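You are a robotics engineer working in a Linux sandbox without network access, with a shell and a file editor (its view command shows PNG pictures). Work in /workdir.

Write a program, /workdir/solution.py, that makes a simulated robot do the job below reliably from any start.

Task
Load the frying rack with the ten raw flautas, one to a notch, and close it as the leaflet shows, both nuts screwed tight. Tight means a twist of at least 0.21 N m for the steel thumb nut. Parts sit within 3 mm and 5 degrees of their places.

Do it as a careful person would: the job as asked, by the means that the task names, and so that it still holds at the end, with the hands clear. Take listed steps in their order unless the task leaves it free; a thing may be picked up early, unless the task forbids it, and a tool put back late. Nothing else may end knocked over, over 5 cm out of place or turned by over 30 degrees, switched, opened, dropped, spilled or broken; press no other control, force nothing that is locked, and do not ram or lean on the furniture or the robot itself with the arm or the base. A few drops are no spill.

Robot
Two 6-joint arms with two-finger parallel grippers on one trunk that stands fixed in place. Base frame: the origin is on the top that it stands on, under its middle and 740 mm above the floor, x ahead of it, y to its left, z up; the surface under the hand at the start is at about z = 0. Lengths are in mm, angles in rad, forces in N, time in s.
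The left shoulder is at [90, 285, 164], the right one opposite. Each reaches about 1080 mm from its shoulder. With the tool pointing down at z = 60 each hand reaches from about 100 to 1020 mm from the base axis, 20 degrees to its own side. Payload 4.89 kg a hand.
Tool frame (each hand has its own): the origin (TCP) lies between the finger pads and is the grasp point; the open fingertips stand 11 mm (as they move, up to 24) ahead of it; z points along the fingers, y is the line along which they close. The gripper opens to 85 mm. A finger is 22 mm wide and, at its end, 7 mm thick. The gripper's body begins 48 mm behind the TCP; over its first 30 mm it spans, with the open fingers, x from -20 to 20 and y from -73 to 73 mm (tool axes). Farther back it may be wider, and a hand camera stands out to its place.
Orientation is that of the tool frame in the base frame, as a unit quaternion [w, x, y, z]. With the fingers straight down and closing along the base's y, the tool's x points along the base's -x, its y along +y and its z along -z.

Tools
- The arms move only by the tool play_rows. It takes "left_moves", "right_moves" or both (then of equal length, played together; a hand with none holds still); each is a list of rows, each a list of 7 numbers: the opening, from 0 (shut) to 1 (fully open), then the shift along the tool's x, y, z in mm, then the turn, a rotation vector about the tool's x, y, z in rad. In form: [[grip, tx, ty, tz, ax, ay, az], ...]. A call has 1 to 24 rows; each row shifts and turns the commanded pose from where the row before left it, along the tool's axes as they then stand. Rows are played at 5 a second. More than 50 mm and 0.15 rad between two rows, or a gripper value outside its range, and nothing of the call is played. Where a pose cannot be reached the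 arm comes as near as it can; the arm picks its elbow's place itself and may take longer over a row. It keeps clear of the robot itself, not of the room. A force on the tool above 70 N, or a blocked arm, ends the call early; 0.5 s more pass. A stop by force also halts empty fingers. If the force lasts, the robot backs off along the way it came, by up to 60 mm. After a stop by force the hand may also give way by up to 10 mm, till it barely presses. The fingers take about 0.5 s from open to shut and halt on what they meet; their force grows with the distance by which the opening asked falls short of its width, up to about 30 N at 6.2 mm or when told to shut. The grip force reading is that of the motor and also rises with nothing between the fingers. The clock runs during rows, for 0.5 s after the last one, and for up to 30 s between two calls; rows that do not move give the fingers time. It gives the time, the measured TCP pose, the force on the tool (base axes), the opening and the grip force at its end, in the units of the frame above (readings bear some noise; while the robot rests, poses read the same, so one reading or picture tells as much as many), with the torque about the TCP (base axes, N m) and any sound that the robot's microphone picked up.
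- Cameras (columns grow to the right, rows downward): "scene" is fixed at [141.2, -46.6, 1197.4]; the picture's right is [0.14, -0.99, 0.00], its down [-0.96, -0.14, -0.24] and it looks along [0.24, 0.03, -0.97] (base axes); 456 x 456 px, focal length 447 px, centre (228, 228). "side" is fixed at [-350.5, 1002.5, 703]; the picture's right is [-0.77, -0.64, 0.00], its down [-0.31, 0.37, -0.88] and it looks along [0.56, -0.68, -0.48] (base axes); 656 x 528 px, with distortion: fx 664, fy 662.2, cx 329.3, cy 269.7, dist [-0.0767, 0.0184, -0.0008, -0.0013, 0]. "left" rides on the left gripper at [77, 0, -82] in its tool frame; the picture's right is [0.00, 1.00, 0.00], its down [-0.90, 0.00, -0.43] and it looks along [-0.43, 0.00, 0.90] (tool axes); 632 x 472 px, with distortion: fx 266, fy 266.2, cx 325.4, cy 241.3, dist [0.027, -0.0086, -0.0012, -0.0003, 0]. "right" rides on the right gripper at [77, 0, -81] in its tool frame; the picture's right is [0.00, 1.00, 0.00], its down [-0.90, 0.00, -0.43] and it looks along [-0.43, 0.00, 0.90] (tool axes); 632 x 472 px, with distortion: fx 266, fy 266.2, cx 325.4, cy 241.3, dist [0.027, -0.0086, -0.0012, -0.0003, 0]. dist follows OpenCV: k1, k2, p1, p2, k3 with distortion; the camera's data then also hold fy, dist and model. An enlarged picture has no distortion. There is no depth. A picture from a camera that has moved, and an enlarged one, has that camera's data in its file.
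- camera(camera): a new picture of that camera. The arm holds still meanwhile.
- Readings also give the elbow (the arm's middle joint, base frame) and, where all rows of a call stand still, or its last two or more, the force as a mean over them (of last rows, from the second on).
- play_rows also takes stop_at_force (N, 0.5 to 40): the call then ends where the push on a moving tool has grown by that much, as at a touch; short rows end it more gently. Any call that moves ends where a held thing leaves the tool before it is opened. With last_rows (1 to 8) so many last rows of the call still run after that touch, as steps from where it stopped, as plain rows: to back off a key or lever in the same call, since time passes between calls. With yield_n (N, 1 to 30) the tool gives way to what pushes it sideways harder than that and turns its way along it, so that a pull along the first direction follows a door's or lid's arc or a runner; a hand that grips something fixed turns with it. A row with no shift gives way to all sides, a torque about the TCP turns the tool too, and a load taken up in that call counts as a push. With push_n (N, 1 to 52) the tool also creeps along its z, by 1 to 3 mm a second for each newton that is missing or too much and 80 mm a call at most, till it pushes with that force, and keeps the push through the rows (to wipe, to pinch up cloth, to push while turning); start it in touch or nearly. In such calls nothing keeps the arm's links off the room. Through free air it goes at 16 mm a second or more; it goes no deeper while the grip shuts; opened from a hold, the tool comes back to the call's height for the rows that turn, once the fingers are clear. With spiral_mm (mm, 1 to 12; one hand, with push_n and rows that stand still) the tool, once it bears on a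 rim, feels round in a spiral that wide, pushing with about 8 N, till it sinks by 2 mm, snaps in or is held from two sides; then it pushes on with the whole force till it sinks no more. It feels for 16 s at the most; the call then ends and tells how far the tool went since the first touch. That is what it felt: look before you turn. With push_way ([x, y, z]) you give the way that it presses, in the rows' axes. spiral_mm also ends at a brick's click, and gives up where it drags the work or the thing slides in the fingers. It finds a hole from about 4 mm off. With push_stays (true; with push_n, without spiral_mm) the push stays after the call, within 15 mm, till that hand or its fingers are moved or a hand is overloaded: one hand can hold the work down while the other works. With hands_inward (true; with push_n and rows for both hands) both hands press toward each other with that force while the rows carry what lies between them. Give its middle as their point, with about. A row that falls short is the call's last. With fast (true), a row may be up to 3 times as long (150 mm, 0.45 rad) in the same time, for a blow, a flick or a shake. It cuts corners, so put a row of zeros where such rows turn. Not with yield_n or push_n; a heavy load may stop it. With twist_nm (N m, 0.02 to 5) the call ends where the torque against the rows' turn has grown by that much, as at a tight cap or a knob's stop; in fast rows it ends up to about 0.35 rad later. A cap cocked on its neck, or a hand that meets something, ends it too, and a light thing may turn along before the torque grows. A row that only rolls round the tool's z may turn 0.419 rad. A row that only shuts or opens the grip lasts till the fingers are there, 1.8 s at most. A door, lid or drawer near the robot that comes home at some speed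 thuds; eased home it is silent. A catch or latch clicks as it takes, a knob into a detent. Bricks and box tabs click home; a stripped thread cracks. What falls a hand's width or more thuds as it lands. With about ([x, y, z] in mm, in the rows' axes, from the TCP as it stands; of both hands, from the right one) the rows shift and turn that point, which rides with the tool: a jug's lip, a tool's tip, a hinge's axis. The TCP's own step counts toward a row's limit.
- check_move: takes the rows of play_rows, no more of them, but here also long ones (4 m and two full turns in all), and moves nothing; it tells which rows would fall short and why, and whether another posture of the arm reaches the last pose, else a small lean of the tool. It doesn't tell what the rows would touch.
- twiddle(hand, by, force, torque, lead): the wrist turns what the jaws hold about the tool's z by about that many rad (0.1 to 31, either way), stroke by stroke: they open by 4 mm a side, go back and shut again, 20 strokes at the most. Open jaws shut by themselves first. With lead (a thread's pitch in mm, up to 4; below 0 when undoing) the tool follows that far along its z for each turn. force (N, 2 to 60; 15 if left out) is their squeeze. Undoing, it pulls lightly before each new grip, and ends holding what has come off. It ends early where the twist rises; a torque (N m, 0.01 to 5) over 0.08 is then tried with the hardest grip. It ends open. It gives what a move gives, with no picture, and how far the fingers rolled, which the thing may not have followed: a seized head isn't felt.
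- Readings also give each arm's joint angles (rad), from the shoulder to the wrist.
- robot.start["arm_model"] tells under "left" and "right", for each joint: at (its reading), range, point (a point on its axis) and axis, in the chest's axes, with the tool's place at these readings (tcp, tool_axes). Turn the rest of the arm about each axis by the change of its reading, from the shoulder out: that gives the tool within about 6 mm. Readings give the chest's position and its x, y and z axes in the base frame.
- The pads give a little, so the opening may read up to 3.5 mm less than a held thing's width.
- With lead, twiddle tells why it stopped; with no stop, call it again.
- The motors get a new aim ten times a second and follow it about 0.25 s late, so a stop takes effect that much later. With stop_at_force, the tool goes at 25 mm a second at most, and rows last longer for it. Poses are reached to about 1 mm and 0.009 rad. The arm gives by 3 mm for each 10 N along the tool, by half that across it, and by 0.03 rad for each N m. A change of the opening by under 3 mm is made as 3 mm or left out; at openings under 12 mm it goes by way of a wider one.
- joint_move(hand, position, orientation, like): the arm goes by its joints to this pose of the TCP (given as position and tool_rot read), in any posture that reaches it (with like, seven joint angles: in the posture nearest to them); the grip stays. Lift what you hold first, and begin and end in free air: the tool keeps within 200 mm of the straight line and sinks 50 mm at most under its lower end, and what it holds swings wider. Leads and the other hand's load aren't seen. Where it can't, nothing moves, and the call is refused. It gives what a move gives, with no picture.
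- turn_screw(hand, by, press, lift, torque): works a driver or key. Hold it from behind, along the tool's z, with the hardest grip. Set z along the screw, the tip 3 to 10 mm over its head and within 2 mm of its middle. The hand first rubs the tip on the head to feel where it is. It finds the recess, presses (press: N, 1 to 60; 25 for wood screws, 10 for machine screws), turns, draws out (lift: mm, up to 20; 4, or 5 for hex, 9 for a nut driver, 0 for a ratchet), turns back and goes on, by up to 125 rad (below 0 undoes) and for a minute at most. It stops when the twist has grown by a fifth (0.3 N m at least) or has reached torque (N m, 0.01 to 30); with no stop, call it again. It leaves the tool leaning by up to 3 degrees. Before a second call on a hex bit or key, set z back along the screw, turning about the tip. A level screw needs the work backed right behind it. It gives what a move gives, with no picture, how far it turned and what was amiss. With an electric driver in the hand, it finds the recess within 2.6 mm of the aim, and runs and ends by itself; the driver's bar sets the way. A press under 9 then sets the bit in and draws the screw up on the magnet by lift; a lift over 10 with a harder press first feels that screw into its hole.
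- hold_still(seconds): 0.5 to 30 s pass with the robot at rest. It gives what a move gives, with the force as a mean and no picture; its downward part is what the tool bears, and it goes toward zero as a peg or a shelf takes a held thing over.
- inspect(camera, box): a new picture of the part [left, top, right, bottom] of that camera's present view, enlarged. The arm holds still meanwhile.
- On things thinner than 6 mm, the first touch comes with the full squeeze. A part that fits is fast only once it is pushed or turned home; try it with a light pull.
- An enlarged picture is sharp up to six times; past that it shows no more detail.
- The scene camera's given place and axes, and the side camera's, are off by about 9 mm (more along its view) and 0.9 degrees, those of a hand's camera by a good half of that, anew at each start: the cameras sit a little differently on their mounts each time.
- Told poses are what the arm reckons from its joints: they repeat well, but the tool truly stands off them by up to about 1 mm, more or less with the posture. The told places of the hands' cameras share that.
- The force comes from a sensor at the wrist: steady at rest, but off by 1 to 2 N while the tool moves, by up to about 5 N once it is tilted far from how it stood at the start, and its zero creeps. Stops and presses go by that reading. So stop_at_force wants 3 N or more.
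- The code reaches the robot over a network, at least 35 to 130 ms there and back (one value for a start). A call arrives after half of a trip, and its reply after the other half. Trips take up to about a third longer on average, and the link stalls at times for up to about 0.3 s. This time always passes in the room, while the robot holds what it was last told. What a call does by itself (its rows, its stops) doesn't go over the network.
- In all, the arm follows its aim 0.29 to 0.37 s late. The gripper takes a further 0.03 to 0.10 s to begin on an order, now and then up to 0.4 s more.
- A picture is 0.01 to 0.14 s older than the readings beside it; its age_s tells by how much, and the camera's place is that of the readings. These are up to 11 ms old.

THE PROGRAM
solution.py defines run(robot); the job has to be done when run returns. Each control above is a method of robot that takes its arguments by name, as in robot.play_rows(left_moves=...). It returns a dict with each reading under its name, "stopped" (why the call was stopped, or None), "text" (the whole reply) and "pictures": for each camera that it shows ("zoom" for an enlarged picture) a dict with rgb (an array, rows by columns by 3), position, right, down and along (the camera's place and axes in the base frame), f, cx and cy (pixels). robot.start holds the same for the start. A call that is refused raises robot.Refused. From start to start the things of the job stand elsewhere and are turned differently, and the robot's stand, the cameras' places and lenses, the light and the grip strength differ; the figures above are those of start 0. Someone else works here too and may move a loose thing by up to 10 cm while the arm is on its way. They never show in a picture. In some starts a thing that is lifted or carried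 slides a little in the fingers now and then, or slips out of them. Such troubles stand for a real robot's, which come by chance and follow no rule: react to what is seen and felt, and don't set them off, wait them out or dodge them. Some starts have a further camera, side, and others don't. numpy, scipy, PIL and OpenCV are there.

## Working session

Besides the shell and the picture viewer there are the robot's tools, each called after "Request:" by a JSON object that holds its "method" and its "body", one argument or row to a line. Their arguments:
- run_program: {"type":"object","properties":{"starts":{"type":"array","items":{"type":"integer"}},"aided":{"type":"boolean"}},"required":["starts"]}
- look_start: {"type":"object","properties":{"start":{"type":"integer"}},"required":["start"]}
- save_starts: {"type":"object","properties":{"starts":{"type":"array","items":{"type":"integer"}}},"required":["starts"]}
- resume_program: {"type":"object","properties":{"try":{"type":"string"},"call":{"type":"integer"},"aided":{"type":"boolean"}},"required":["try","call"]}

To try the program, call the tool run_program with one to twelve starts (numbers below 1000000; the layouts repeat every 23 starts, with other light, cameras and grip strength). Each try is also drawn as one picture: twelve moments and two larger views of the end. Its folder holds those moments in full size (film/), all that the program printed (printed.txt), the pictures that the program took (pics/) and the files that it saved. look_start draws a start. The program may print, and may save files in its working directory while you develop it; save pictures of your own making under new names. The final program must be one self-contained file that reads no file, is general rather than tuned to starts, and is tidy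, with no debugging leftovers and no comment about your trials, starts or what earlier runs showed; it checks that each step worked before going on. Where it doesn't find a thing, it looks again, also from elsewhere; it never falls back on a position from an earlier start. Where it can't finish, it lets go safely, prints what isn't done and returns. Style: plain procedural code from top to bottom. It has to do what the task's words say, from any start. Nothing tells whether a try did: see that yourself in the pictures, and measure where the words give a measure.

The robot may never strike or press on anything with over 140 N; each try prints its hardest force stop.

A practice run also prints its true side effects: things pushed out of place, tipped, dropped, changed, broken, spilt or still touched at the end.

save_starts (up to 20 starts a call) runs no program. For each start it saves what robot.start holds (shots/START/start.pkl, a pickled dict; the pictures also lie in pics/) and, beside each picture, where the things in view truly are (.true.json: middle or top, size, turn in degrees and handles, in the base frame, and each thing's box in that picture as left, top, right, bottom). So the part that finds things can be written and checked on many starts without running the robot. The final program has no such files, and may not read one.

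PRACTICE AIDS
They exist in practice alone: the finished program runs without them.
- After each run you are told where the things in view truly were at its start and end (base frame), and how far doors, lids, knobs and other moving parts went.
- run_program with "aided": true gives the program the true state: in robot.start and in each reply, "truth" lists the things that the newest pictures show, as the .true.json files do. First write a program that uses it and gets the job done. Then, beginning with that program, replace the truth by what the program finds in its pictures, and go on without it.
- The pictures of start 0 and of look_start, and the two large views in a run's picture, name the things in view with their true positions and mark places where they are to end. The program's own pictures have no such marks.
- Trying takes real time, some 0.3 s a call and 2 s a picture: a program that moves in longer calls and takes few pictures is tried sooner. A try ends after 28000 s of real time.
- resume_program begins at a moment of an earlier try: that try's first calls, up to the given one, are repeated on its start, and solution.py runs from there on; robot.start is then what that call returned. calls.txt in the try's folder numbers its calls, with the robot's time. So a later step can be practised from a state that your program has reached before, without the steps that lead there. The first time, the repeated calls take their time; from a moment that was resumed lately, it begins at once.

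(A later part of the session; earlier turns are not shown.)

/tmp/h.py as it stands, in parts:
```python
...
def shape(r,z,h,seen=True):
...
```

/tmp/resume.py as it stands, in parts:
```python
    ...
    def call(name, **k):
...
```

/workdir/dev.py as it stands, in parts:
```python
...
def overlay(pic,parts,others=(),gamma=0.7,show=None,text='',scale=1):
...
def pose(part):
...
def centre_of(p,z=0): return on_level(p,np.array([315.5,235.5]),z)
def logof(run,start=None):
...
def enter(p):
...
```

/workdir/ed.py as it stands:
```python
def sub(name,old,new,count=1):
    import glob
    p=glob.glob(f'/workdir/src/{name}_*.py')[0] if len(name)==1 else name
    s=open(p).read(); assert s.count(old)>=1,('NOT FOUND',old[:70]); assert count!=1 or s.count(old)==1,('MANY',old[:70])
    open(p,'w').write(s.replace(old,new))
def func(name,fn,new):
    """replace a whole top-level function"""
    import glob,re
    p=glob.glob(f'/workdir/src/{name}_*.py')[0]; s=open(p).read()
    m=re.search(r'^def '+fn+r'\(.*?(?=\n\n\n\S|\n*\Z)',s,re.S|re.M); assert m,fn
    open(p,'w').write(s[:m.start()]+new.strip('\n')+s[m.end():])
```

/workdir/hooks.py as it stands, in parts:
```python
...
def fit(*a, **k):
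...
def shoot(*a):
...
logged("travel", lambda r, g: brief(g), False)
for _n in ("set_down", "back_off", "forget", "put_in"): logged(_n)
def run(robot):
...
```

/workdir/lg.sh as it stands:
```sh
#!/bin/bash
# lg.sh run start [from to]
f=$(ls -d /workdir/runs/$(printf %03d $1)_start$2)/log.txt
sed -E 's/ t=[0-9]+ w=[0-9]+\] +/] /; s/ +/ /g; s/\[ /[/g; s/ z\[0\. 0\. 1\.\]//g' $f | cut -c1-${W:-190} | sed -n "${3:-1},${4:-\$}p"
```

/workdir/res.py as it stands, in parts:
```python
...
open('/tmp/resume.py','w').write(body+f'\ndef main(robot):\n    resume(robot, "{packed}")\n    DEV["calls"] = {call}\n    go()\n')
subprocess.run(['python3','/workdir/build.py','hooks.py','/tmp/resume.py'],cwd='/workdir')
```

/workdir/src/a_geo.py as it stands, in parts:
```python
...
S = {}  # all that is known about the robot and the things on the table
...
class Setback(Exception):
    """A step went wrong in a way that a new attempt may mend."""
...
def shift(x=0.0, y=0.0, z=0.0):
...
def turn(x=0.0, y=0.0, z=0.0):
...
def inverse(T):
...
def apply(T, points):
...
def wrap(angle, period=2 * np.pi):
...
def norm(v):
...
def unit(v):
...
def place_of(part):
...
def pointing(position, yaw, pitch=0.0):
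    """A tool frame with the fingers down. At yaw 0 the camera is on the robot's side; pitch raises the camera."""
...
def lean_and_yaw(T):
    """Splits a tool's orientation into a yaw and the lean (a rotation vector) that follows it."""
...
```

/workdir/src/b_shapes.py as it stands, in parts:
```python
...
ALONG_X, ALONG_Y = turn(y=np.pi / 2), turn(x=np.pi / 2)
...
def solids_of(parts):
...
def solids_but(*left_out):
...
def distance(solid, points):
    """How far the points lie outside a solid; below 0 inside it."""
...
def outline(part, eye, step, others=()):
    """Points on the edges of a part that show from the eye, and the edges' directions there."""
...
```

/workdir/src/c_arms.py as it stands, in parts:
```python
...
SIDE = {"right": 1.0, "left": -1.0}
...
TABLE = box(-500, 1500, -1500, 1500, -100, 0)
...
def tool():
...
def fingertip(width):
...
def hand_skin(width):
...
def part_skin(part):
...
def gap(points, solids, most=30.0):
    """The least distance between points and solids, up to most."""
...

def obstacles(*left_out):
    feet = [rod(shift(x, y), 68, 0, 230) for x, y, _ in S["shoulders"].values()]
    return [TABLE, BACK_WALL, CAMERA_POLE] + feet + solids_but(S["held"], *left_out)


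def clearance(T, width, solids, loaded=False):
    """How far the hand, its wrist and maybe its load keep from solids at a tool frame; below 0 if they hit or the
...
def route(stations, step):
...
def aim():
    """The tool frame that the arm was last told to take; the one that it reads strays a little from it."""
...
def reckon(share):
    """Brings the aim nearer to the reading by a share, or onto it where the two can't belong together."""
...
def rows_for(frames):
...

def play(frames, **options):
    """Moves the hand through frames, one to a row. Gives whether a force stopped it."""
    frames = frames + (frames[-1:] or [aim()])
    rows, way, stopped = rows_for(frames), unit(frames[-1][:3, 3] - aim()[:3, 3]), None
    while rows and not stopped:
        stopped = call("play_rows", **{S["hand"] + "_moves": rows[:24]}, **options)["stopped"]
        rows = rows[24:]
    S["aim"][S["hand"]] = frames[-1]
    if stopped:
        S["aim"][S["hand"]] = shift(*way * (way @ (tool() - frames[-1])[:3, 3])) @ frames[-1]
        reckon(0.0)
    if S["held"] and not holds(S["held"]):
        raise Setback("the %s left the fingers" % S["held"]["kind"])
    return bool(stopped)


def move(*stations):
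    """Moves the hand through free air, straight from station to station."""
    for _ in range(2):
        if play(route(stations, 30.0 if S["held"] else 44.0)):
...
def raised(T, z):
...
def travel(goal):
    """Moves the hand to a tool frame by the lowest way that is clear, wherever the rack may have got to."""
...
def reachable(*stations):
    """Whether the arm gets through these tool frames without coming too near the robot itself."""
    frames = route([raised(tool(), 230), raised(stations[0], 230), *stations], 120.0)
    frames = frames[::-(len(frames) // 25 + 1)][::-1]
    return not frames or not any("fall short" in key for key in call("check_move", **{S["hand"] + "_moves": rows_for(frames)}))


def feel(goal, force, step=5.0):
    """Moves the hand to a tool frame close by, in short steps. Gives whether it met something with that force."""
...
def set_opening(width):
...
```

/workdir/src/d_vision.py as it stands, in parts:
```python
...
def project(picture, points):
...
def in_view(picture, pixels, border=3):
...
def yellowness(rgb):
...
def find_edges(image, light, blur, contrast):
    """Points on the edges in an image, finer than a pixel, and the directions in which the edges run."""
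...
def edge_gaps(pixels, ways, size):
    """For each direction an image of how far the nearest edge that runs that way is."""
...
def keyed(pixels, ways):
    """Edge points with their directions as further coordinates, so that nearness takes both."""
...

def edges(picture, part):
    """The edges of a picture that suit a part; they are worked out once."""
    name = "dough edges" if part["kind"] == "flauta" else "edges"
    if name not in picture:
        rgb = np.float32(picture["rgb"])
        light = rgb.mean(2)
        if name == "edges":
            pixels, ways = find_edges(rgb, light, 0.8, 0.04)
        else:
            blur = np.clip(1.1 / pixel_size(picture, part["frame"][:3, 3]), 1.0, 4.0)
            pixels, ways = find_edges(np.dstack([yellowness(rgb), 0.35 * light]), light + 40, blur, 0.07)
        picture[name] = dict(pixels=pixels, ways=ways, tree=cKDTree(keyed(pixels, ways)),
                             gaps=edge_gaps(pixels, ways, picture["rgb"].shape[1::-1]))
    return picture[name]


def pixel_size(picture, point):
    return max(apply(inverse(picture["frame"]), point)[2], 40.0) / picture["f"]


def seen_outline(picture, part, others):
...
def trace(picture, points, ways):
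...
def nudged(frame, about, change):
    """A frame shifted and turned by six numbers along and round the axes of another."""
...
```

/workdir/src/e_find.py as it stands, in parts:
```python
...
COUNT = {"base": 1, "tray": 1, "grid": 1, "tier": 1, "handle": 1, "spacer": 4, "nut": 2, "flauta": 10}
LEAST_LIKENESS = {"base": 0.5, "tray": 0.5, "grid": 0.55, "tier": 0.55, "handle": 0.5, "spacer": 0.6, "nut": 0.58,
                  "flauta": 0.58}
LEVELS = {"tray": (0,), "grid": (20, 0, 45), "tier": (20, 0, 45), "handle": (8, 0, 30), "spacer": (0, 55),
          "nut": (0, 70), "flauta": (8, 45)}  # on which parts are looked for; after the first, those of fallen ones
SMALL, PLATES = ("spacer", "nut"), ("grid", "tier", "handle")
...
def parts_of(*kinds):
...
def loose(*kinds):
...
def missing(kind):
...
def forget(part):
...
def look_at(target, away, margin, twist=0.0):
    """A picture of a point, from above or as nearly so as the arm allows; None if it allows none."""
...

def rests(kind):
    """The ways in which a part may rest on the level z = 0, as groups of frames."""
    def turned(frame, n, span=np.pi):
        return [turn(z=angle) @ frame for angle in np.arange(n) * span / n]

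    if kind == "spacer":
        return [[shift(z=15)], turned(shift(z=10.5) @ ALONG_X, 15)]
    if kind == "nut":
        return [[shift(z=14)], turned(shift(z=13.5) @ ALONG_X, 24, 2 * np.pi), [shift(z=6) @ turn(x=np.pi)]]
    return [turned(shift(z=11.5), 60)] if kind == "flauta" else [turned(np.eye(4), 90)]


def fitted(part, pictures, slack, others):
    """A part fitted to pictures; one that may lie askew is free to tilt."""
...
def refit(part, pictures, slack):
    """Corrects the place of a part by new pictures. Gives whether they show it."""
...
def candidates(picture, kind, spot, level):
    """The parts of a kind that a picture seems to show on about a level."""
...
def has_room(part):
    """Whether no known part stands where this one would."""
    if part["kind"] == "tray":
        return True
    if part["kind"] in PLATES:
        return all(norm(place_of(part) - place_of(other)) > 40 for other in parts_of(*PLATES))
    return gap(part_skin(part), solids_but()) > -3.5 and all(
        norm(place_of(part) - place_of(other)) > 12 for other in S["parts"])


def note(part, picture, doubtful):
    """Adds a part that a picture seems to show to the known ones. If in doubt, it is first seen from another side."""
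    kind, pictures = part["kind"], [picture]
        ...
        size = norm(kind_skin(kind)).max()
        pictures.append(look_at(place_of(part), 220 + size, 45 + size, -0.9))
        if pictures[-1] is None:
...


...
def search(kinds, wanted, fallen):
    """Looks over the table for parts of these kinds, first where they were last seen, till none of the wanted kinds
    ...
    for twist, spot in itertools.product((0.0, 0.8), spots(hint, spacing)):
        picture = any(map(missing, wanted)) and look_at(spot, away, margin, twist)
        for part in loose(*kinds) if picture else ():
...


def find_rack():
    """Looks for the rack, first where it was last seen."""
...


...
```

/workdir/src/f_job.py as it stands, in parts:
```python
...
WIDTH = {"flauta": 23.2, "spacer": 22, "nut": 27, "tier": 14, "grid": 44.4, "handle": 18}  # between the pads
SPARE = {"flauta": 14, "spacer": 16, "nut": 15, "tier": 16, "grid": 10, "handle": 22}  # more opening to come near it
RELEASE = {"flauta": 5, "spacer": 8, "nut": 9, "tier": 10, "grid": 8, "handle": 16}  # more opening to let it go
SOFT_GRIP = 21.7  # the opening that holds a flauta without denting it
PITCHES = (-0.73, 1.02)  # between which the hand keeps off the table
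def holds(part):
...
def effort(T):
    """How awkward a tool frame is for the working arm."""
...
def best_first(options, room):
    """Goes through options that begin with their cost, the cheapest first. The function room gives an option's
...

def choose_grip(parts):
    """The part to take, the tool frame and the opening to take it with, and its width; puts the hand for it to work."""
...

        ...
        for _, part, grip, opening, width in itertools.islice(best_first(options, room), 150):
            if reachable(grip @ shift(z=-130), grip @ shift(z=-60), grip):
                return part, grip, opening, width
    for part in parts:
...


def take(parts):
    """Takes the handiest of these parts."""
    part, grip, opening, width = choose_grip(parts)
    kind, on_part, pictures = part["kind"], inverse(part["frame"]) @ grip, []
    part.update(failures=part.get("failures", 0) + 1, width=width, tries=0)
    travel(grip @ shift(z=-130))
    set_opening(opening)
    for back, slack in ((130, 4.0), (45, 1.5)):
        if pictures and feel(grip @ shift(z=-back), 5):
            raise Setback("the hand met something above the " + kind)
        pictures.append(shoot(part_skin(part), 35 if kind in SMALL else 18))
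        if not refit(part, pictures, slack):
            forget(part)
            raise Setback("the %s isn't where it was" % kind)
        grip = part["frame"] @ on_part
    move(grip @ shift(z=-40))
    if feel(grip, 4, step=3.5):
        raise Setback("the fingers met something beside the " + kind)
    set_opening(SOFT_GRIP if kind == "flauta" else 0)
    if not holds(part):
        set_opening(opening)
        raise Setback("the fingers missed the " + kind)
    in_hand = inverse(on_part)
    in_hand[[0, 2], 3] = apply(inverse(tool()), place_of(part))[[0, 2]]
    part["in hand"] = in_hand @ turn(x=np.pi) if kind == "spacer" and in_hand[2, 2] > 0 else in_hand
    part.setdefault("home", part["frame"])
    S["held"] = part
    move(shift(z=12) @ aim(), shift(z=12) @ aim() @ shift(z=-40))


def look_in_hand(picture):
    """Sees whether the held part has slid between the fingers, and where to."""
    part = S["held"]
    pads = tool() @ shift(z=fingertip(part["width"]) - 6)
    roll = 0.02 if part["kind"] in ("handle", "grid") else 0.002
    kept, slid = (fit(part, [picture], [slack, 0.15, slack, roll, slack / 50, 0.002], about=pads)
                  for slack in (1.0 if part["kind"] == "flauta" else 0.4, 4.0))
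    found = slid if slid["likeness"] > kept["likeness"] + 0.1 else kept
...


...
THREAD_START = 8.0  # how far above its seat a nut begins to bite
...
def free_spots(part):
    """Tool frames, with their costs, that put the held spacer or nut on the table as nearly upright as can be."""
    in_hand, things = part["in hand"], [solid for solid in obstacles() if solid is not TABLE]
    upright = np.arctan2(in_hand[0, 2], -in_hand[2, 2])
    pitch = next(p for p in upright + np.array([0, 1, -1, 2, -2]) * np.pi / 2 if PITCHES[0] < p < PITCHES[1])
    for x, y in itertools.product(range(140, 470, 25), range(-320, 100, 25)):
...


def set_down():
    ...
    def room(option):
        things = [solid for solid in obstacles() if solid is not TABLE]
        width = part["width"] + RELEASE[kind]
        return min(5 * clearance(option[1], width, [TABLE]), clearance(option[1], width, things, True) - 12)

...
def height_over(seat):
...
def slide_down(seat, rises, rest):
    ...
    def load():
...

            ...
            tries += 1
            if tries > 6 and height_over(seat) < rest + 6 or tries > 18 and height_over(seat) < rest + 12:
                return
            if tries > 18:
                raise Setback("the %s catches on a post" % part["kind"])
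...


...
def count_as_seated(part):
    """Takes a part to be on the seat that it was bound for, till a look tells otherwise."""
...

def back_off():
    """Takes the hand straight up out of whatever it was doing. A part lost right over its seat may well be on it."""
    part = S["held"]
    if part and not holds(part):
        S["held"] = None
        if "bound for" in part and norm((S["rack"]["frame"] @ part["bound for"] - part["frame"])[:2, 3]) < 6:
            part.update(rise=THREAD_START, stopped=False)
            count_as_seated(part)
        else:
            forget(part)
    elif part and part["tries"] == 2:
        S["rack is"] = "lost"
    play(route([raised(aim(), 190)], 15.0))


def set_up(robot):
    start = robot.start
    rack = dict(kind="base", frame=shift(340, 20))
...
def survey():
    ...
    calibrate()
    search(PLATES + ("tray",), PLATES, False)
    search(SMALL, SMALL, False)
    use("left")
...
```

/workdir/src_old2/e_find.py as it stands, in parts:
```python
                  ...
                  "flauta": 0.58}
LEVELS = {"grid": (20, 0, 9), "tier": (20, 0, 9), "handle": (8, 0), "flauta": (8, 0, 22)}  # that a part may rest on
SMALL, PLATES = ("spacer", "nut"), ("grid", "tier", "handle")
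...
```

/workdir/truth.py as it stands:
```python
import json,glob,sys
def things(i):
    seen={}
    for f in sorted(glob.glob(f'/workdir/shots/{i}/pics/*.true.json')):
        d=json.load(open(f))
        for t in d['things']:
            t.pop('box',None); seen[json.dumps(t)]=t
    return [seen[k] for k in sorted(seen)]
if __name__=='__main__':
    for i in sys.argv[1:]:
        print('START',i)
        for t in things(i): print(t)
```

View /workdir/v/s.png

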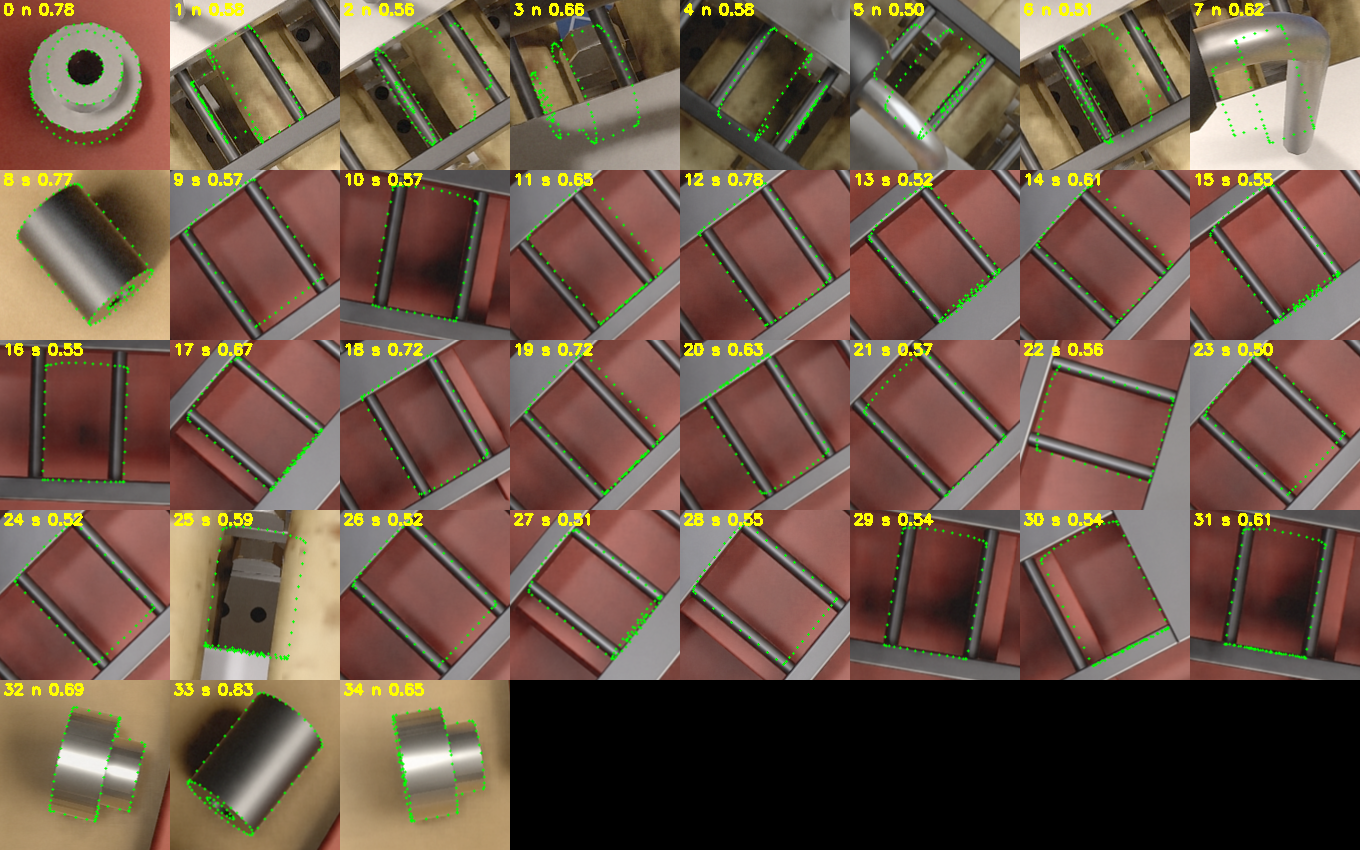

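```bash
cd /workdir && cat > /tmp/e4.py <<'EOF'
from ed import *
func('d','edges','''
def edges(picture, part):
    """The edges of a picture that suit a part; they are worked out once. Where the picture names known things, their
    edges are left out."""
    name = "dough edges" if part["kind"] == "flauta" else "edges"
    if name not in picture:
        rgb, size = np.float32(picture["rgb"]), pixel_size(picture, place_of(part))
        light = rgb.mean(2)
        if name == "edges":
            pixels, ways = find_edges(rgb, light, 0.8, 0.04)
        else:
            pixels, ways = find_edges(np.dstack([yellowness(rgb), 0.35 * light]), light + 40, np.clip(1.1 / size, 1, 4), 0.07)
        for thing in picture.get("known", ()):
            known, runs = trace(picture, *outline(thing, picture["frame"][:3, 3], 1.5, solids_but(thing)))
            strange = cKDTree(keyed(size * known, runs)).query(keyed(size * pixels, ways))[0] > 1.8
            pixels, ways = pixels[strange], ways[strange]
        picture[name] = dict(pixels=pixels, ways=ways, tree=cKDTree(keyed(pixels, ways)),
                             gaps=edge_gaps(pixels, ways, picture["rgb"].shape[1::-1]))
    return picture[name]
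''')
sub('e','''def rests(kind):''','''def look_for(kind, target, away, margin, twist):
    """A picture of a point in which a new part may be; small ones are easily mistaken for bits of the big ones."""
    picture = look_at(target, away, margin, twist)
    if picture and kind in SMALL:
        picture["known"] = [part for part in parts_of("base", "flauta", *PLATES)
                            if in_view(picture, project(picture, part_skin(part))).any()]
    return picture


def rests(kind):''')
sub('e','''        return [[shift(z=14)], turned(shift(z=13.5) @ ALONG_X, 24, 2 * np.pi), [shift(z=6) @ turn(x=np.pi)]]''',
'''        return [[shift(z=14)], [shift(z=6) @ turn(x=np.pi)], turned(shift(z=13.5) @ ALONG_X, 24, 2 * np.pi),
                turned(shift(z=14.7) @ turn(y=1.035), 24, 2 * np.pi)]''')
sub('e','pictures.append(look_at(place_of(part), 220 + size, 45 + size, -0.9))','pictures.append(look_for(kind, place_of(part), 220 + size, 45 + size, -0.9))')
sub('e','and look_at(spot, away, margin, twist)','and look_for(kinds[0], spot, away, margin, twist)')
sub('e','''LEVELS = {"tray": (0,), "grid"''','''LEVELS = {"grid"''')
sub('e','''    if part["kind"] == "tray":
        return True
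''','')
sub('e','''def find_rack():''','''def find_tray():
    """Looks for the tray where the grid lies; the job can be done without it."""
    spot = np.mean([place_of(part) for part in loose(*PLATES)], 0) * [1, 1, 0]
    picture = look_at(spot, 450, 230)
    found = picture and candidates(picture, "tray", spot, 0)
    if found:
        S["parts"].append(max(found, key=lambda part: part["likeness"]))


def find_rack():''')
sub('e','where the grid lies; the job','under the plates; the job')
sub('f','''    search(PLATES + ("tray",), PLATES, False)
''','''    search(PLATES, PLATES, False)
    if loose(*PLATES) and missing("tray"):
        find_tray()
''')
# arms
func('c','play','''
def play(frames, **options):
    """Moves the hand through frames, one to a row. Gives whether a force stopped it."""
    frames, stopped = frames + (frames[-1:] or [aim()]), False
    while frames and not stopped:
        batch, frames = frames[:24], frames[24:]
        way = unit(batch[-1][:3, 3] - aim()[:3, 3])
        reply = call("play_rows", **{S["hand"] + "_moves": rows_for(batch)}, **options)
        stopped, short = bool(reply["stopped"]), tool()[:3, 3] - batch[-1][:3, 3]
        S["aim"][S["hand"]] = shift(*way * (way @ short)) @ batch[-1] if stopped else batch[-1]
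        if stopped:
            reckon(0.0)
        elif norm(short) > 7 or any("out of reach" in key for key in reply):
            reckon(1.0)
            raise Setback("the arm can't get where it was sent")
    if S["held"] and not holds(S["held"]):
        raise Setback("the %s left the fingers" % S["held"]["kind"])
    return stopped
''')
sub('c','''    """Whether the arm gets through these tool frames without coming too near the robot itself."""''',
'''    """Whether the arm, with the fingers as they now stand, gets through these tool frames clear of the robot itself."""''')
sub('f','''            if reachable(grip @ shift(z=-130), grip @ shift(z=-60), grip):
''','''            if abs(opening - S["opening"][hand]) > 0.1:
                set_opening(opening)
            if reachable(*(grip @ shift(z=z) for z in (-130, -60, 6))):
''')
sub('f','''    travel(grip @ shift(z=-130))
    set_opening(opening)
''','''    part.pop("bound for", None)
    travel(grip @ shift(z=-130))
''')
func('f','back_off','''
def back_off():
    """Takes the hand out of whatever it was doing. A part that was lost right over its seat may well be on it."""
    part = S["held"]
    over_it = part and "bound for" in part and norm((S["rack"]["frame"] @ part["bound for"] - part["frame"])[:2, 3]) < 6
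    if part and not holds(part):
        S["held"] = None
        if over_it:
            part.update(rise=THREAD_START, stopped=False)
            count_as_seated(part)
        else:
            forget(part)
    elif part and part["tries"] == 2:
        S["rack is"] = "lost"
    if aim()[2, 3] < 190:
        play(route([raised(aim(), 190) if over_it else aim() @ shift(z=-70)], 15.0))
''')
sub('f','''    roll = 0.02 if part["kind"] in ("handle", "grid") else 0.002
    kept, slid = (fit(part, [picture], [slack, 0.15, slack, roll, slack / 50, 0.002], about=pads)
''','''    pads, roll = (pads @ shift(z=-8), 0.02) if part["kind"] == "handle" else (pads, 0.008 * (part["kind"] == "grid"))
    kept, slid = (fit(part, [picture], [slack, 0.15, slack, 0.002 + roll * slack, slack / 40, 0.002], about=pads)
''')
sub('f','tries > 18 and height_over(seat) < rest + 12','tries > 13 and height_over(seat) < rest + 12')
sub('f','if tries > 18:','if tries > 13:')
EOF
python3 /tmp/e4.py; cat > /tmp/t2.py <<'EOF'
exec(open('/workdir/dev.py').read())
data=pickle.load(open('/tmp/ds.pkl','rb'))
for i,(s,part,ps) in enumerate(data):
    enter(ps[1]); t=time.time()
    for p in ps: p["known"]=[q for q in parts_of("base","flauta",*PLATES) if in_view(p,project(p,part_skin(q))).any()]
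    solids = solids_of(other for other in S["parts"] if "seat" in other or other is S["rack"])
    f=fitted(part,ps,1.5,solids)
    print(i,part['kind'][0],'%.2f -> %.2f'%(part['likeness'],f['likeness']),'%.1fs'%(time.time()-t),end=' | ')
pics,_=logof(21,115); p=enter(pics[112]); p["known"]=[q for q in parts_of("base","flauta",*PLATES) if in_view(p,project(p,part_skin(q))).any()]
print([pose(q) for q in candidates(p,'nut',np.array([371.75,-326.13,0]),0)])
for n in (116,120,123,126):
    p=enter(pics[n]); p["known"]=[q for q in parts_of("base","flauta",*PLATES) if in_view(p,project(p,part_skin(q))).any()]
    t=time.time(); print(n,[pose(q) for lv in (0,70) for q in candidates(p,'nut',centre_of(p)*[1,1,0],lv)],time.time()-t)
EOF
python3 /tmp/t2.py
```

```text
0 n 0.78 -> 0.78 0.3s | 1 n 0.58 -> 0.16 0.6s | 2 n 0.56 -> 0.10 0.6s | 3 n 0.66 -> 0.18 0.6s | 4 n 0.58 -> 0.04 0.6s | 5 n 0.50 -> 0.17 0.6s | 6 n 0.51 -> 0.15 0.6s | 7 n 0.62 -> 0.09 0.3s | 8 s 0.77 -> 0.76 0.2s | 9 s 0.57 -> 0.05 0.3s | 10 s 0.57 -> 0.41 0.3s | 11 s 0.65 -> 0.35 0.4s | 12 s 0.78 -> 0.42 0.3s | 13 s 0.52 -> 0.38 0.4s | 14 s 0.61 -> 0.36 0.4s | 15 s 0.55 -> 0.49 0.3s | 16 s 0.55 -> 0.26 0.3s | 17 s 0.67 -> 0.33 0.4s | 18 s 0.72 -> 0.33 0.4s | 19 s 0.72 -> 0.39 0.4s | 20 s 0.63 -> 0.45 0.3s | 21 s 0.57 -> 0.27 0.4s | 22 s 0.56 -> 0.47 0.3s | 23 s 0.50 -> 0.50 0.4s | 24 s 0.52 -> 0.51 0.4s | 25 s 0.59 -> 0.13 0.5s | 26 s 0.52 -> 0.43 0.3s | 27 s 0.51 -> 0.45 0.3s | 28 s 0.55 -> 0.50 0.3s | 29 s 0.54 -> 0.46 0.5s | 30 s 0.54 -> 0.59 0.5s | 31 s 0.61 -> 0.35 0.5s | 32 n 0.69 -> 0.68 0.3s | 33 s 0.83 -> 0.82 0.2s | 34 n 0.65 -> 0.64 0.2s | ['nut [ 287.6 -369.5   16.5] yaw 160.9 z-axis [-0.81  0.28  0.51] like 0.77']
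116 ['nut [ 580.3 -139.3   16. ] yaw -1.3 z-axis [ 0.86 -0.02  0.51] like 0.66', 'nut [ 555.2 -163.6   15.2] yaw 0.7 z-axis [0.86 0.01 0.51] like 0.60', 'nut [ 555.5 -143.6   15.6] yaw -5.4 z-axis [ 0.86 -0.08  0.51] like 0.64'] 6.854719161987305
120 ['nut [555.3 -96.4  16.2] yaw -0.6 z-axis [ 0.86 -0.01  0.51] like 0.59'] 6.674799203872681
123 ['nut [ 555.5 -110.1   14.5] yaw -0.5 z-axis [ 0.86 -0.01  0.51] like 0.58'] 6.762548923492432
126 [] 6.355006456375122
```

```bash
cd /workdir && cat > /tmp/e5.py <<'EOF'
from ed import *
func('f','grips','''
def upright_pitch(axis):
    """The hand's pitch at which a spacer or nut stands upright, by its axis in the tool's frame."""
    return np.arctan2(axis[0], -axis[2])


def detour(kind, axis):
    """The cost of the leaning and the new grips that follow once a spacer or nut is held with this axis."""
    pitch = wrap(upright_pitch(axis), np.pi if kind == "spacer" else 2 * np.pi)
    if PITCHES[0] < pitch < PITCHES[1]:
        return 0 if abs(pitch) < 0.03 else 1 + abs(pitch) + (kind == "nut")
    return 5 if PITCHES[0] - np.pi / 2 < pitch < PITCHES[1] + np.pi / 2 else 12


def small_grips(part):
    """Ways to take a spacer or nut: from any side if it stands; if it lies, across its axis or else by its ends."""
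    def fingertips(tip, yaw):
        return raised(pointing(tip, yaw, pitch), floor + 2.5 + 11 * abs(np.sin(pitch)))

    kind, middle, axis = part["kind"], place_of(part), part["frame"][:3, 2]
    width, floor, stands = WIDTH[kind], part_skin(part)[:, 2].min(), abs(axis[2]) > 0.98
    yaws = np.arange(24) * np.pi / 12 if stands else np.arctan2(axis[1], axis[0]) + np.array([0, np.pi])
    for yaw, pitch in itertools.product(yaws, (0, 0.3, 0.5, 0.7, 0.9, 1, -0.3, -0.5, -0.66)):
        hand = pointing(middle, yaw, pitch)[:3, :3]
        cost = abs(pitch) + detour(kind, axis @ hand)
        if stands:
            yield cost, fingertips(middle + [0, 0, 3 if kind == "spacer" else -3], yaw), width
            continue
        yield cost, fingertips(middle + 5 * hand[:, 2], yaw), width
        for aside, roll in itertools.product((-11, 0, 11) if kind == "spacer" else (0,), (-0.45, 0, 0.45)):
            tips = fingertips(middle + aside * axis + 4 * hand[:, 2], yaw)
            yield abs(pitch) + abs(roll) + 9, nudged(tips, part["frame"], [0, 0, 0, 0, 0, roll]), width
        if abs(axis[2]) < 0.2:
            centre, length = (middle, 30) if kind == "spacer" else (middle - 4 * axis, 20)
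            yield abs(pitch) + 8, fingertips(centre, yaw + np.pi / 2), length


def grips(part):
    """Ways to take a part: their cost, the tool frame as shifted to the fingertips, and the width between the pads."""
    kind = part["kind"]
    if kind in SMALL:
        return list(small_grips(part))
    ways = {"flauta": [(0, 20, -4, 0.26), (1, 20, -3, 0.5), (2, 34, -4, 0.26), (4, 0, -5, 0), (4, -30, -5, 0),
                       (7, 0, -2.5, 0), (8, 30, -2.5, 0), (9, 55, -3, 0)],
            "tier": [(0, 0, -3, 0), (3, 0, 1.5, 0), (7, 30, 1.5, 0)], "handle": [(0, 0, 62, 0)],
            "grid": [(cost, x, z, 0) for cost, z in ((0, -3), (3, 1.2)) for x in (-22.5, 22.5)]}[kind]
    ends = [part["frame"] @ turn(z=angle + np.pi / 2 * (kind == "grid")) for angle in (0, np.pi)]
    return [(cost, end @ pointing([x, 0, z], 0, pitch), WIDTH[kind]) for cost, x, z, pitch in ways for end in ends]
''')
import re
p='/workdir/src/f_job.py'; s=open(p).read()
s=re.sub(r'\ndef fingertips\(tip, yaw, pitch, floor\):.*?\n\n\n','\n',s,flags=re.S); open(p,'w').write(s)
func('f','choose_grip','''
def hands_for(parts):
    """Puts the hands to work in turn, first the one that suits these parts."""
    sides = np.array([place_of(part)[1] for part in parts])
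    left_first = sides.max() > -100 if parts[0]["kind"] == "flauta" else sides.mean() > 150
    for hand in ("left", "right") if left_first else ("right", "left"):
        use(hand, wide=max(sides * SIDE[hand]) > 200)
        yield hand


def way_in(frames, opening, solids):
    """The least clearance of the empty hand at these tool frames and on its way to the first of them."""
    free = np.inf
    for T in frames + [frames[0] @ shift(z=-back) for back in (25, 60, 130)]:
        free = min(free, clearance(T, opening, solids)) if free > 1 else free
    return free


def choose_grip(parts):
    """The part to take, the tool frame to take it with and its width there, with a hand opened for it; or None."""
    for hand in hands_for(parts):
        options = []
        for part in parts:
            for (cost, tips, width), tight in itertools.product(grips(part), (False, True)):
                grip = raised(tips, 2.2 + 11 * abs(tips[2, 0])) @ shift(z=-fingertip(width))
                cost += effort(grip) + 2 * part.get("failures", 0) + 5 * tight
                cost += 3 * sum(abs(grip - tried).max() < 3 and norm(grip - tried)[:3].max() < 3 for tried in [])
                options.append((cost, part, grip, width, width + (5.5 if tight else SPARE[part["kind"]])))
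        for _, part, grip, width, opening in itertools.islice(
                best_first(options, lambda option: way_in([option[2]], option[4], obstacles(option[1]))), 150):
            if abs(opening - S["opening"][hand]) > 0.1:
                set_opening(opening)
            if reachable(*(grip @ shift(z=z) for z in (-130, -60, 6))):
                return part, grip, width
    return None


def drag(part):
    """Draws a part out of a spot that is too tight for the fingers, with their shut tips pressed lightly on its top."""
    points = part_skin(part)
    top, things = np.append(place_of(part)[:2], points[:, 2].max()), obstacles(part)[1:]
    ways = [30 * np.array([np.cos(angle), np.sin(angle), 0]) for angle in np.arange(12) * np.pi / 6]
    ways = [way for way in ways if min(gap(points + share * way + [0, 0, 3], things) for share in (0.3, 0.6, 1)) > -1]
    forget(part)
    for _ in hands_for([part]):
        options, solids = [], obstacles()
        for way, yaw, pitch in itertools.product(ways, np.arange(8) * np.pi / 4, (0, 0.4, 0.8)):
            T = pointing(top + [0, 0, 11 * np.sin(pitch)], yaw, pitch) @ shift(x=-11 * bool(pitch), z=-fingertip(0))
            room = gap((top + 2 * way)[None], things, 60)
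            options.append((effort(T) + 2 * pitch - room / 8, T, way))
        set_opening(0)
        for _, T, way in itertools.islice(
                best_first(options, lambda option: way_in([option[1], shift(*option[2]) @ option[1]], 0, solids)), 60):
            if reachable(T @ shift(z=-130), T, shift(*way) @ T):
                travel(T @ shift(z=-60))
                if not feel(shift(z=5) @ T, 4) and feel(shift(z=-4) @ T, 3, step=0.6):
                    feel(shift(*way) @ aim(), 10, step=2.5)
                return
''')
sub('f','''                cost += 3 * sum(abs(grip - tried).max() < 3 and norm(grip - tried)[:3].max() < 3 for tried in [])
''','')
func('f','take','''
def take(parts):
    """Takes the handiest of these parts."""
    choice, kind = choose_grip(parts), parts[0]["kind"]
    if not choice or choice[0].get("failures", 0) > 2:
        drag(choice[0] if choice else parts[0])
        raise Setback("the fingers had no room round a " + kind)
    part, grip, width = choice
    on_part, pictures = inverse(part["frame"]) @ grip, []
    part.update(failures=part.get("failures", 0) + 1, width=width, tries=0)
    part.pop("bound for", None)
    travel(grip @ shift(z=-130))
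    for back, slack in ((130, 4.0), (45, 1.5)):
        if pictures and feel(grip @ shift(z=-back), 5):
            raise Setback("the hand met something above the " + kind)
        pictures.append(shoot(part_skin(part), 35 if kind in SMALL else 18))
        if not refit(part, pictures, slack):
            forget(part)
            raise Setback("the %s isn't where it was" % kind)
        grip = part["frame"] @ on_part
    move(grip @ shift(z=-40))
    if feel(grip, 4, step=3.5) and norm(tool()[:3, 3] - grip[:3, 3]) > 2.5:
        raise Setback("the fingers met something beside the " + kind)
    opening = S["opening"][S["hand"]]
    set_opening(SOFT_GRIP if kind == "flauta" else 0)
    if not holds(part):
        set_opening(opening)
        raise Setback("the fingers missed the " + kind)
    in_hand = inverse(on_part)
    in_hand[[0, 2], 3] = apply(inverse(tool()), place_of(part))[[0, 2]]
    if kind in SMALL and width == WIDTH[kind]:
        axis = in_hand[:3, 2] * (-1 if kind == "spacer" and in_hand[2, 2] > 0 else 1)
        in_hand = shift(in_hand[0, 3], 0, in_hand[2, 3]) @ turn(y=np.arctan2(axis[0], axis[2]))
    part.setdefault("home", part["frame"])
    part["in hand"], S["held"] = in_hand, part
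    move(shift(z=12) @ aim(), shift(z=12) @ aim() @ shift(z=-40))
''')
sub('f','''    upright = np.arctan2(in_hand[0, 2], -in_hand[2, 2])
''','''    upright = upright_pitch(in_hand[:3, 2])
''')
sub('f','things = part["in hand"], [solid for solid in obstacles() if solid is not TABLE]','things = part["in hand"], obstacles()[1:]')
sub('f','''        things = [solid for solid in obstacles() if solid is not TABLE]
        width = part["width"] + RELEASE[kind]
        return min(5 * clearance(option[1], width, [TABLE]), clearance(option[1], width, things, True) - 12)''',
'''        width = part["width"] + RELEASE[kind]
        return min(5 * clearance(option[1], width, [TABLE]), clearance(option[1], width, obstacles()[1:], True) - 12)''')
sub('c','''def obstacles(*left_out):
''','''def obstacles(*left_out):
    """The solids of all that the hand may hit, the table first."""
''')
sub('e','"nut": 0.58,','"nut": 0.55,')
sub('hooks.py','for _n in ("set_down",','for _n in ("drag", "set_down",')
EOF
python3 /tmp/e5.py; cat > /tmp/t2.py <<'EOF'
exec(open('/workdir/dev.py').read())
import re
pics,_=logof(21,128)
for l in open('/workdir/runs/021_start128/log.txt'):
    if 'FILL' in l: break
    m=re.search(r'look_at -> pic(\d+) \[(.*)\]',l)
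    if m and 8<=int(m[1])<=18:
        p=enter(pics[int(m[1])]); spot=np.array(m[2].split(),float)
        if not in_view(p,project(p,np.array([192,-542,13.]))): continue
        p["known"]=[q for q in parts_of("base","flauta",*PLATES) if in_view(p,project(p,part_skin(q))).any()]
        S['parts']=[q for q in S['parts'] if q['kind'] not in SMALL]
        print(m[1],spot,project(p,np.array([192,-542,13.])),[pose(q) for q in candidates(p,'nut',spot*[1,1,0],0)])
p=enter(pics[7]); S['parts']=pics[9]['state']['parts']; print([pose(q) for q in candidates(p,'tray',np.array([380,-330,0.]),0)])
p=enter(pics[141]); part=min(loose('spacer'),key=lambda q: norm(place_of(q)-[191,-437,9]))
use=lambda h,wide=False: S.update(hand=h); set_opening=lambda w: None
def reachable(*a): print('  try',S['hand'],a[2][:3,3],lean_and_yaw(a[2])); reachable.n+=1; return reachable.n>12
reachable.n=0
t=time.time(); r=choose_grip([part]); print(time.time()-t)
EOF
python3 /tmp/t2.py
```

```text
8 [ 190. -330.    0.] [ 6.3  21.77] ['nut [ 194.6 -479.9   13.2] yaw -179.8 z-axis [-1. -0.  0.] like 0.68']
9 [ 194.63 -479.9    13.17] [246.5  460.63] ['nut [ 194.8 -480.3   12.9] yaw -179.5 z-axis [-1.   -0.01  0.  ] like 0.81']
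10 [ 190. -560.    0.] [337.14 214.27] ['nut [ 194.9 -483.1   13.7] yaw 179.6 z-axis [-1.    0.01  0.  ] like 0.58']
['tray [ 361.4 -394.3    1.8] yaw -0.1 z-axis [0. 0. 1.] like 0.77', 'tray [ 336.7 -394.3    1.9] yaw -0.1 z-axis [0. 0. 1.] like 0.54']
  try right [ 192.45 -426.29   21.07] (array([-0.99,  0.12,  0.  ]), np.float64(1.448297573202562))
  try right [ 192.45 -426.29   21.07] (array([-0.99,  0.12,  0.  ]), np.float64(1.448297573202562))
  try right [ 193.89 -414.54   21.07] (array([-0.99,  0.12,  0.  ]), np.float64(1.448297573202562))
  try right [ 192.55 -425.46   21.07] (array([-0.99,  0.12,  0.  ]), np.float64(1.448297573202562))
  try right [ 193.89 -414.54   21.07] (array([-0.99,  0.12,  0.  ]), np.float64(1.448297573202562))
  try right [ 192.55 -425.46   21.07] (array([-0.99,  0.12,  0.  ]), np.float64(1.448297573202562))
  try left [ 192.09 -429.19   23.01] (array([-0.66,  0.08,  0.  ]), np.float64(-1.6932950803872313))
  try left [ 192.14 -428.8    22.9 ] (array([-0.69,  0.09,  0.  ]), np.float64(1.448297573202562))
  try left [ 193.51 -417.67   23.01] (array([-0.66,  0.08,  0.  ]), np.float64(-1.6932950803872313))
  try left [ 193.56 -417.24   22.9 ] (array([-0.69,  0.09,  0.  ]), np.float64(1.448297573202562))
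  try left [ 192.14 -428.8    22.9 ] (array([-0.69,  0.09,  0.  ]), np.float64(1.448297573202562))
  try left [ 192.22 -428.16   22.9 ] (array([-0.69,  0.09,  0.  ]), np.float64(1.448297573202562))
  try left [ 193.51 -417.67   23.01] (array([-0.66,  0.08,  0.  ]), np.float64(-1.6932950803872313))
1.331897258758545
```

```bash
cd /workdir && python3 truth.py 13 | grep -i "nut\|spacer" | cut -c1-200; W=170 ./lg.sh 21 128 | awk '/FILL/{exit} {print}' | grep -v travel | sed -n '10,30p'; python3 show.py 21 128 3 8r 10r 136r; cat > /tmp/t2.py <<'EOF'
exec(open('/workdir/dev.py').read())
pics,_=logof(21,128)
p=enter(pics[141]); part=min(loose('spacer'),key=lambda q: norm(place_of(q)-[191,-437,9])); S['hand']='right'
for cost,tips,w in grips(part):
    if w==30:
        g=raised(tips, 2.2 + 11 * abs(tips[2, 0]))@shift(z=-fingertip(w)); sol=obstacles(part); pts=apply(g,hand_skin(round(w+5.5)))
        worst=min(sol,key=lambda s: distance(s,pts).min()); print(cost,lean_and_yaw(g),effort(g),clearance(g,w+5.5,sol),worst['frame'][:3,3])
EOF
python3 /tmp/t2.py
```

```text
{'name': 'dark spacer', 'centre': [184.0, -408.0, 15.0], 'size': [22.0, 22.0, 30.0], 'yaw': -24.0, 'tilt': 0, 'foot_top_z': [0.0, 30.0]}
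{'name': 'dark spacer', 'centre': [195.0, -323.0, 15.0], 'size': [22.0, 22.0, 30.0], 'yaw': -151.0, 'tilt': 0, 'foot_top_z': [0.0, 30.0]}
{'name': 'dark spacer', 'centre': [220.0, -175.0, 15.0], 'size': [22.0, 22.0, 30.0], 'yaw': 152.0, 'tilt': 0, 'foot_top_z': [0.0, 30.0]}
{'name': 'dark spacer', 'centre': [238.0, -361.0, 23.0], 'size': [22.0, 22.0, 30.0], 'yaw': -90.0, 'tilt': 0, 'foot_top_z': [8.0, 38.0]}
[25] candidates -> handle 8: [493. -395. 7.]0.81 [493. -395. 6.]0.81
[25] candidates -> tray 0: 
[28] look_at -> pic8 [190. -330. 0.]
[28] candidates -> spacer 0: [195. -323. 15.]0.97 [184. -409. 15.]0.95 [220. -175. 14.]0.94 [239. -362. 16.]0.92
[28] candidates -> nut 0: [195. -480. 13.]0.68
[31] look_at -> pic9 [194.63 -479.9 13.17]
[31] note nut[194.6 -479.9 13.2] yaw-179.8 z[-1. -0. 0.] L0.68 -> True ['nut[194.8 -480.2 12.4] yaw-179.5 z[-1. -0.01 0. ] L0.69', 'nut[194.8 -480.2 12.4] yaw90.3 z[-1. -
[34] look_at -> pic10 [190. -560. 0.]
[34] candidates -> nut 0: 
[37] look_at -> pic11 [190. -100. 0.]
[37] candidates -> nut 0: 
[40] look_at -> pic12 [390.1 -445. 0. ]
[40] candidates -> nut 0: 
[43] look_at -> pic13 [390.1 -215. 0. ]
[43] candidates -> nut 0: 
[46] look_at -> pic14 [480. -330. 0.]
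[46] candidates -> nut 0: 
[49] look_at -> pic15 [390.1 -580. 0. ]
[49] candidates -> nut 0: 
[52] look_at -> pic16 [480. -560. 0.]
[52] candidates -> nut 0: 
8 (array([0., 0., 0.]), np.float64(3.0190938999974586)) 99.0 -99.0 [ 194.77 -480.16   12.41]
8.3 (array([-0.04, -0.3 , -0.  ]), np.float64(3.0190938999974586)) 99.0 -99.0 [  60.  -420.2  115. ]
8.5 (array([-0.06, -0.5 , -0.  ]), np.float64(3.0190938999974586)) 99.0 -99.0 [  60.  -420.2  115. ]
8.7 (array([-0.09, -0.69, -0.  ]), np.float64(3.0190938999974586)) 99.0 -99.0 [  60.  -420.2  115. ]
8.9 (array([-0.11, -0.89, -0.  ]), np.float64(3.0190938999974586)) 99.0 -99.0 [  60.  -420.2  115. ]
9 (array([-0.12, -0.99, -0.  ]), np.float64(3.0190938999974586)) 99.0 -99.0 [  60.  -420.2  115. ]
8.3 (array([0.04, 0.3 , 0.  ]), np.float64(3.0190938999974586)) 99.0 -99.0 [ 194.77 -480.16   12.41]
8.5 (array([0.06, 0.5 , 0.  ]), np.float64(3.0190938999974586)) 1.0498598490556252 -3.0945144187103573 [ 194.77 -480.16   12.41]
8.66 (array([0.08, 0.66, 0.  ]), np.float64(3.0190938999974586)) 1.1216812267901148 -2.965874276304336 [ 194.77 -480.16   12.41]
8 (array([-0., -0., -0.]), np.float64(-0.1224987535923348)) 99.0 -99.0 [  60.  -420.2  115. ]
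8.3 (array([0.04, 0.3 , 0.  ]), np.float64(-0.12249875359233481)) 99.0 -99.0 [  60.  -420.2  115. ]
8.5 (array([0.06, 0.5 , 0.  ]), np.float64(-0.1224987535923348)) 0.23308243765995584 -3.0945144187103573 [ 194.77 -480.16   12.41]
8.7 (array([0.09, 0.69, 0.  ]), np.float64(-0.12249875359233478)) 0.22560116641183528 -2.911299931063815 [ 194.77 -480.16   12.41]
8.9 (array([0.11, 0.89, 0.  ]), np.float64(-0.1224987535923348)) 0.2226882088132991 -2.856026521395096 [ 194.77 -480.16   12.41]
9 (array([0.12, 0.99, 0.  ]), np.float64(-0.12249875359233481)) 0.22206601125790967 -2.8794621725645424 [ 194.77 -480.16   12.41]
8.3 (array([-0.04, -0.3 , -0.  ]), np.float64(-0.1224987535923348)) 99.0 -99.0 [  60.  -420.2  115. ]
8.5 (array([-0.06, -0.5 , -0.  ]), np.float64(-0.12249875359233482)) 99.0 -99.0 [  60.  -420.2  115. ]
8.66 (array([-0.08, -0.66, -0.  ]), np.float64(-0.1224987535923348)) 99.0 -99.0 [  60.  -420.2  115. ]
```

View /workdir/v/s.png

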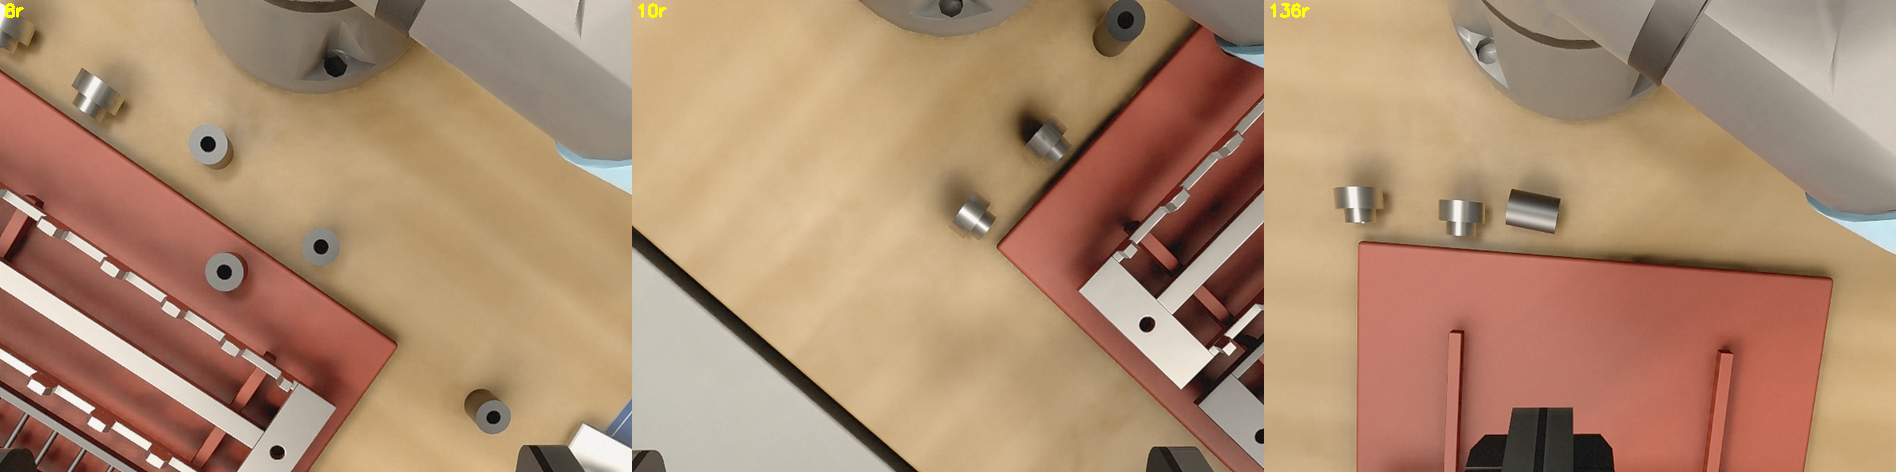

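```bash
cd /workdir && cat > /tmp/t2.py <<'EOF'
exec(open('/workdir/dev.py').read())
import re
pics,_=logof(21,128)
LEAST_LIKENESS['nut']=0.3
ims=[]
for l in open('/workdir/runs/021_start128/log.txt'):
    if 'FILL' in l: break
    m=re.search(r'look_at -> pic(\d+) \[(.*)\]',l)
    if m and 8<=int(m[1])<=34:
        p=enter(pics[int(m[1])]); spot=np.array(m[2].split(),float)
        if spot[2] or int(m[1])>14 and not in_view(p,project(p,np.array([192,-542,13.]))): continue
        p["known"]=[q for q in parts_of("base","flauta",*PLATES) if in_view(p,project(p,part_skin(q))).any()]
        S['parts']=[q for q in S['parts'] if q['kind']!='nut']
        c=sorted(candidates(p,'nut',spot*[1,1,0],0),key=lambda q:-q['likeness'])
        print(m[1],spot,in_view(p,project(p,np.array([192,-542,13.]))),' '.join(f"{place_of(q).round()}{q['frame'][2,2]:.1f}:{q['likeness']:.2f}" for q in c[:6]))
        if int(m[1])==10:
            F=shift(192,-542,13)@turn(z=np.pi+0.09)@ALONG_X; f=fitted(dict(kind='nut',frame=F),[p],2,[]); print(pose(f))
            im=overlay(p,[f],show='nut',scale=4); u,v=project(p,place_of(f))*4; cv2.imwrite('v/s.png',im[int(v)-450:int(v)+150,int(u)-150:int(u)+450])
EOF
python3 /tmp/t2.py
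```

```text
8 [ 190. -330.    0.] True [ 195. -480.   13.]0.0:0.68 [ 197. -495.   14.]0.0:0.37 [ 181. -410.    6.]-1.0:0.36 [ 224. -178.   14.]0.0:0.34 [ 240. -363.   14.]1.0:0.34 [ 195. -323.   14.]1.0:0.33
10 [ 190. -560.    0.] True [ 195. -483.   14.]0.0:0.58 [ 199. -535.   13.]0.0:0.42 [ 192. -540.   14.]0.5:0.36 [ 200. -545.   13.]0.0:0.35 [ 196. -481.   14.]0.5:0.31
nut [ 191.9 -542.3   12.1] yaw -174.2 z-axis [-0.99 -0.1   0.  ] like 0.52
11 [ 190. -100.    0.] False [132. -80.  14.]0.0:0.37 [ 88. -80.  14.]0.0:0.37 [391. -81.  33.]-0.0:0.33 [210.  39.  13.]0.0:0.32 [215.  33.  14.]0.0:0.32
12 [ 390.1 -445.     0. ] False [ 395. -478.   13.]0.0:0.37 [ 286. -491.   14.]0.0:0.33
13 [ 390.1 -215.     0. ] False [ 554. -221.   14.]0.0:0.48 [ 549. -221.   14.]1.0:0.37 [ 554. -221.    5.]-1.0:0.36 [ 553. -213.    6.]-1.0:0.32
14 [ 480. -330.    0.] False [ 574. -151.   16.]0.5:0.44 [ 540. -213.   13.]0.0:0.44 [ 541. -220.   13.]0.0:0.38 [ 555. -195.   15.]0.5:0.37 [ 561. -190.   14.]0.0:0.36 [ 570. -143.   15.]0.5:0.36
28 [ 190. -560.    0.] True [ 192. -540.   15.]0.5:0.43 [ 195. -482.   14.]1.0:0.39 [ 196. -539.   13.]0.0:0.38 [ 192. -543.   13.]1.0:0.38 [ 194. -481.   15.]0.5:0.37 [ 234. -539.   14.]0.0:0.36
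```

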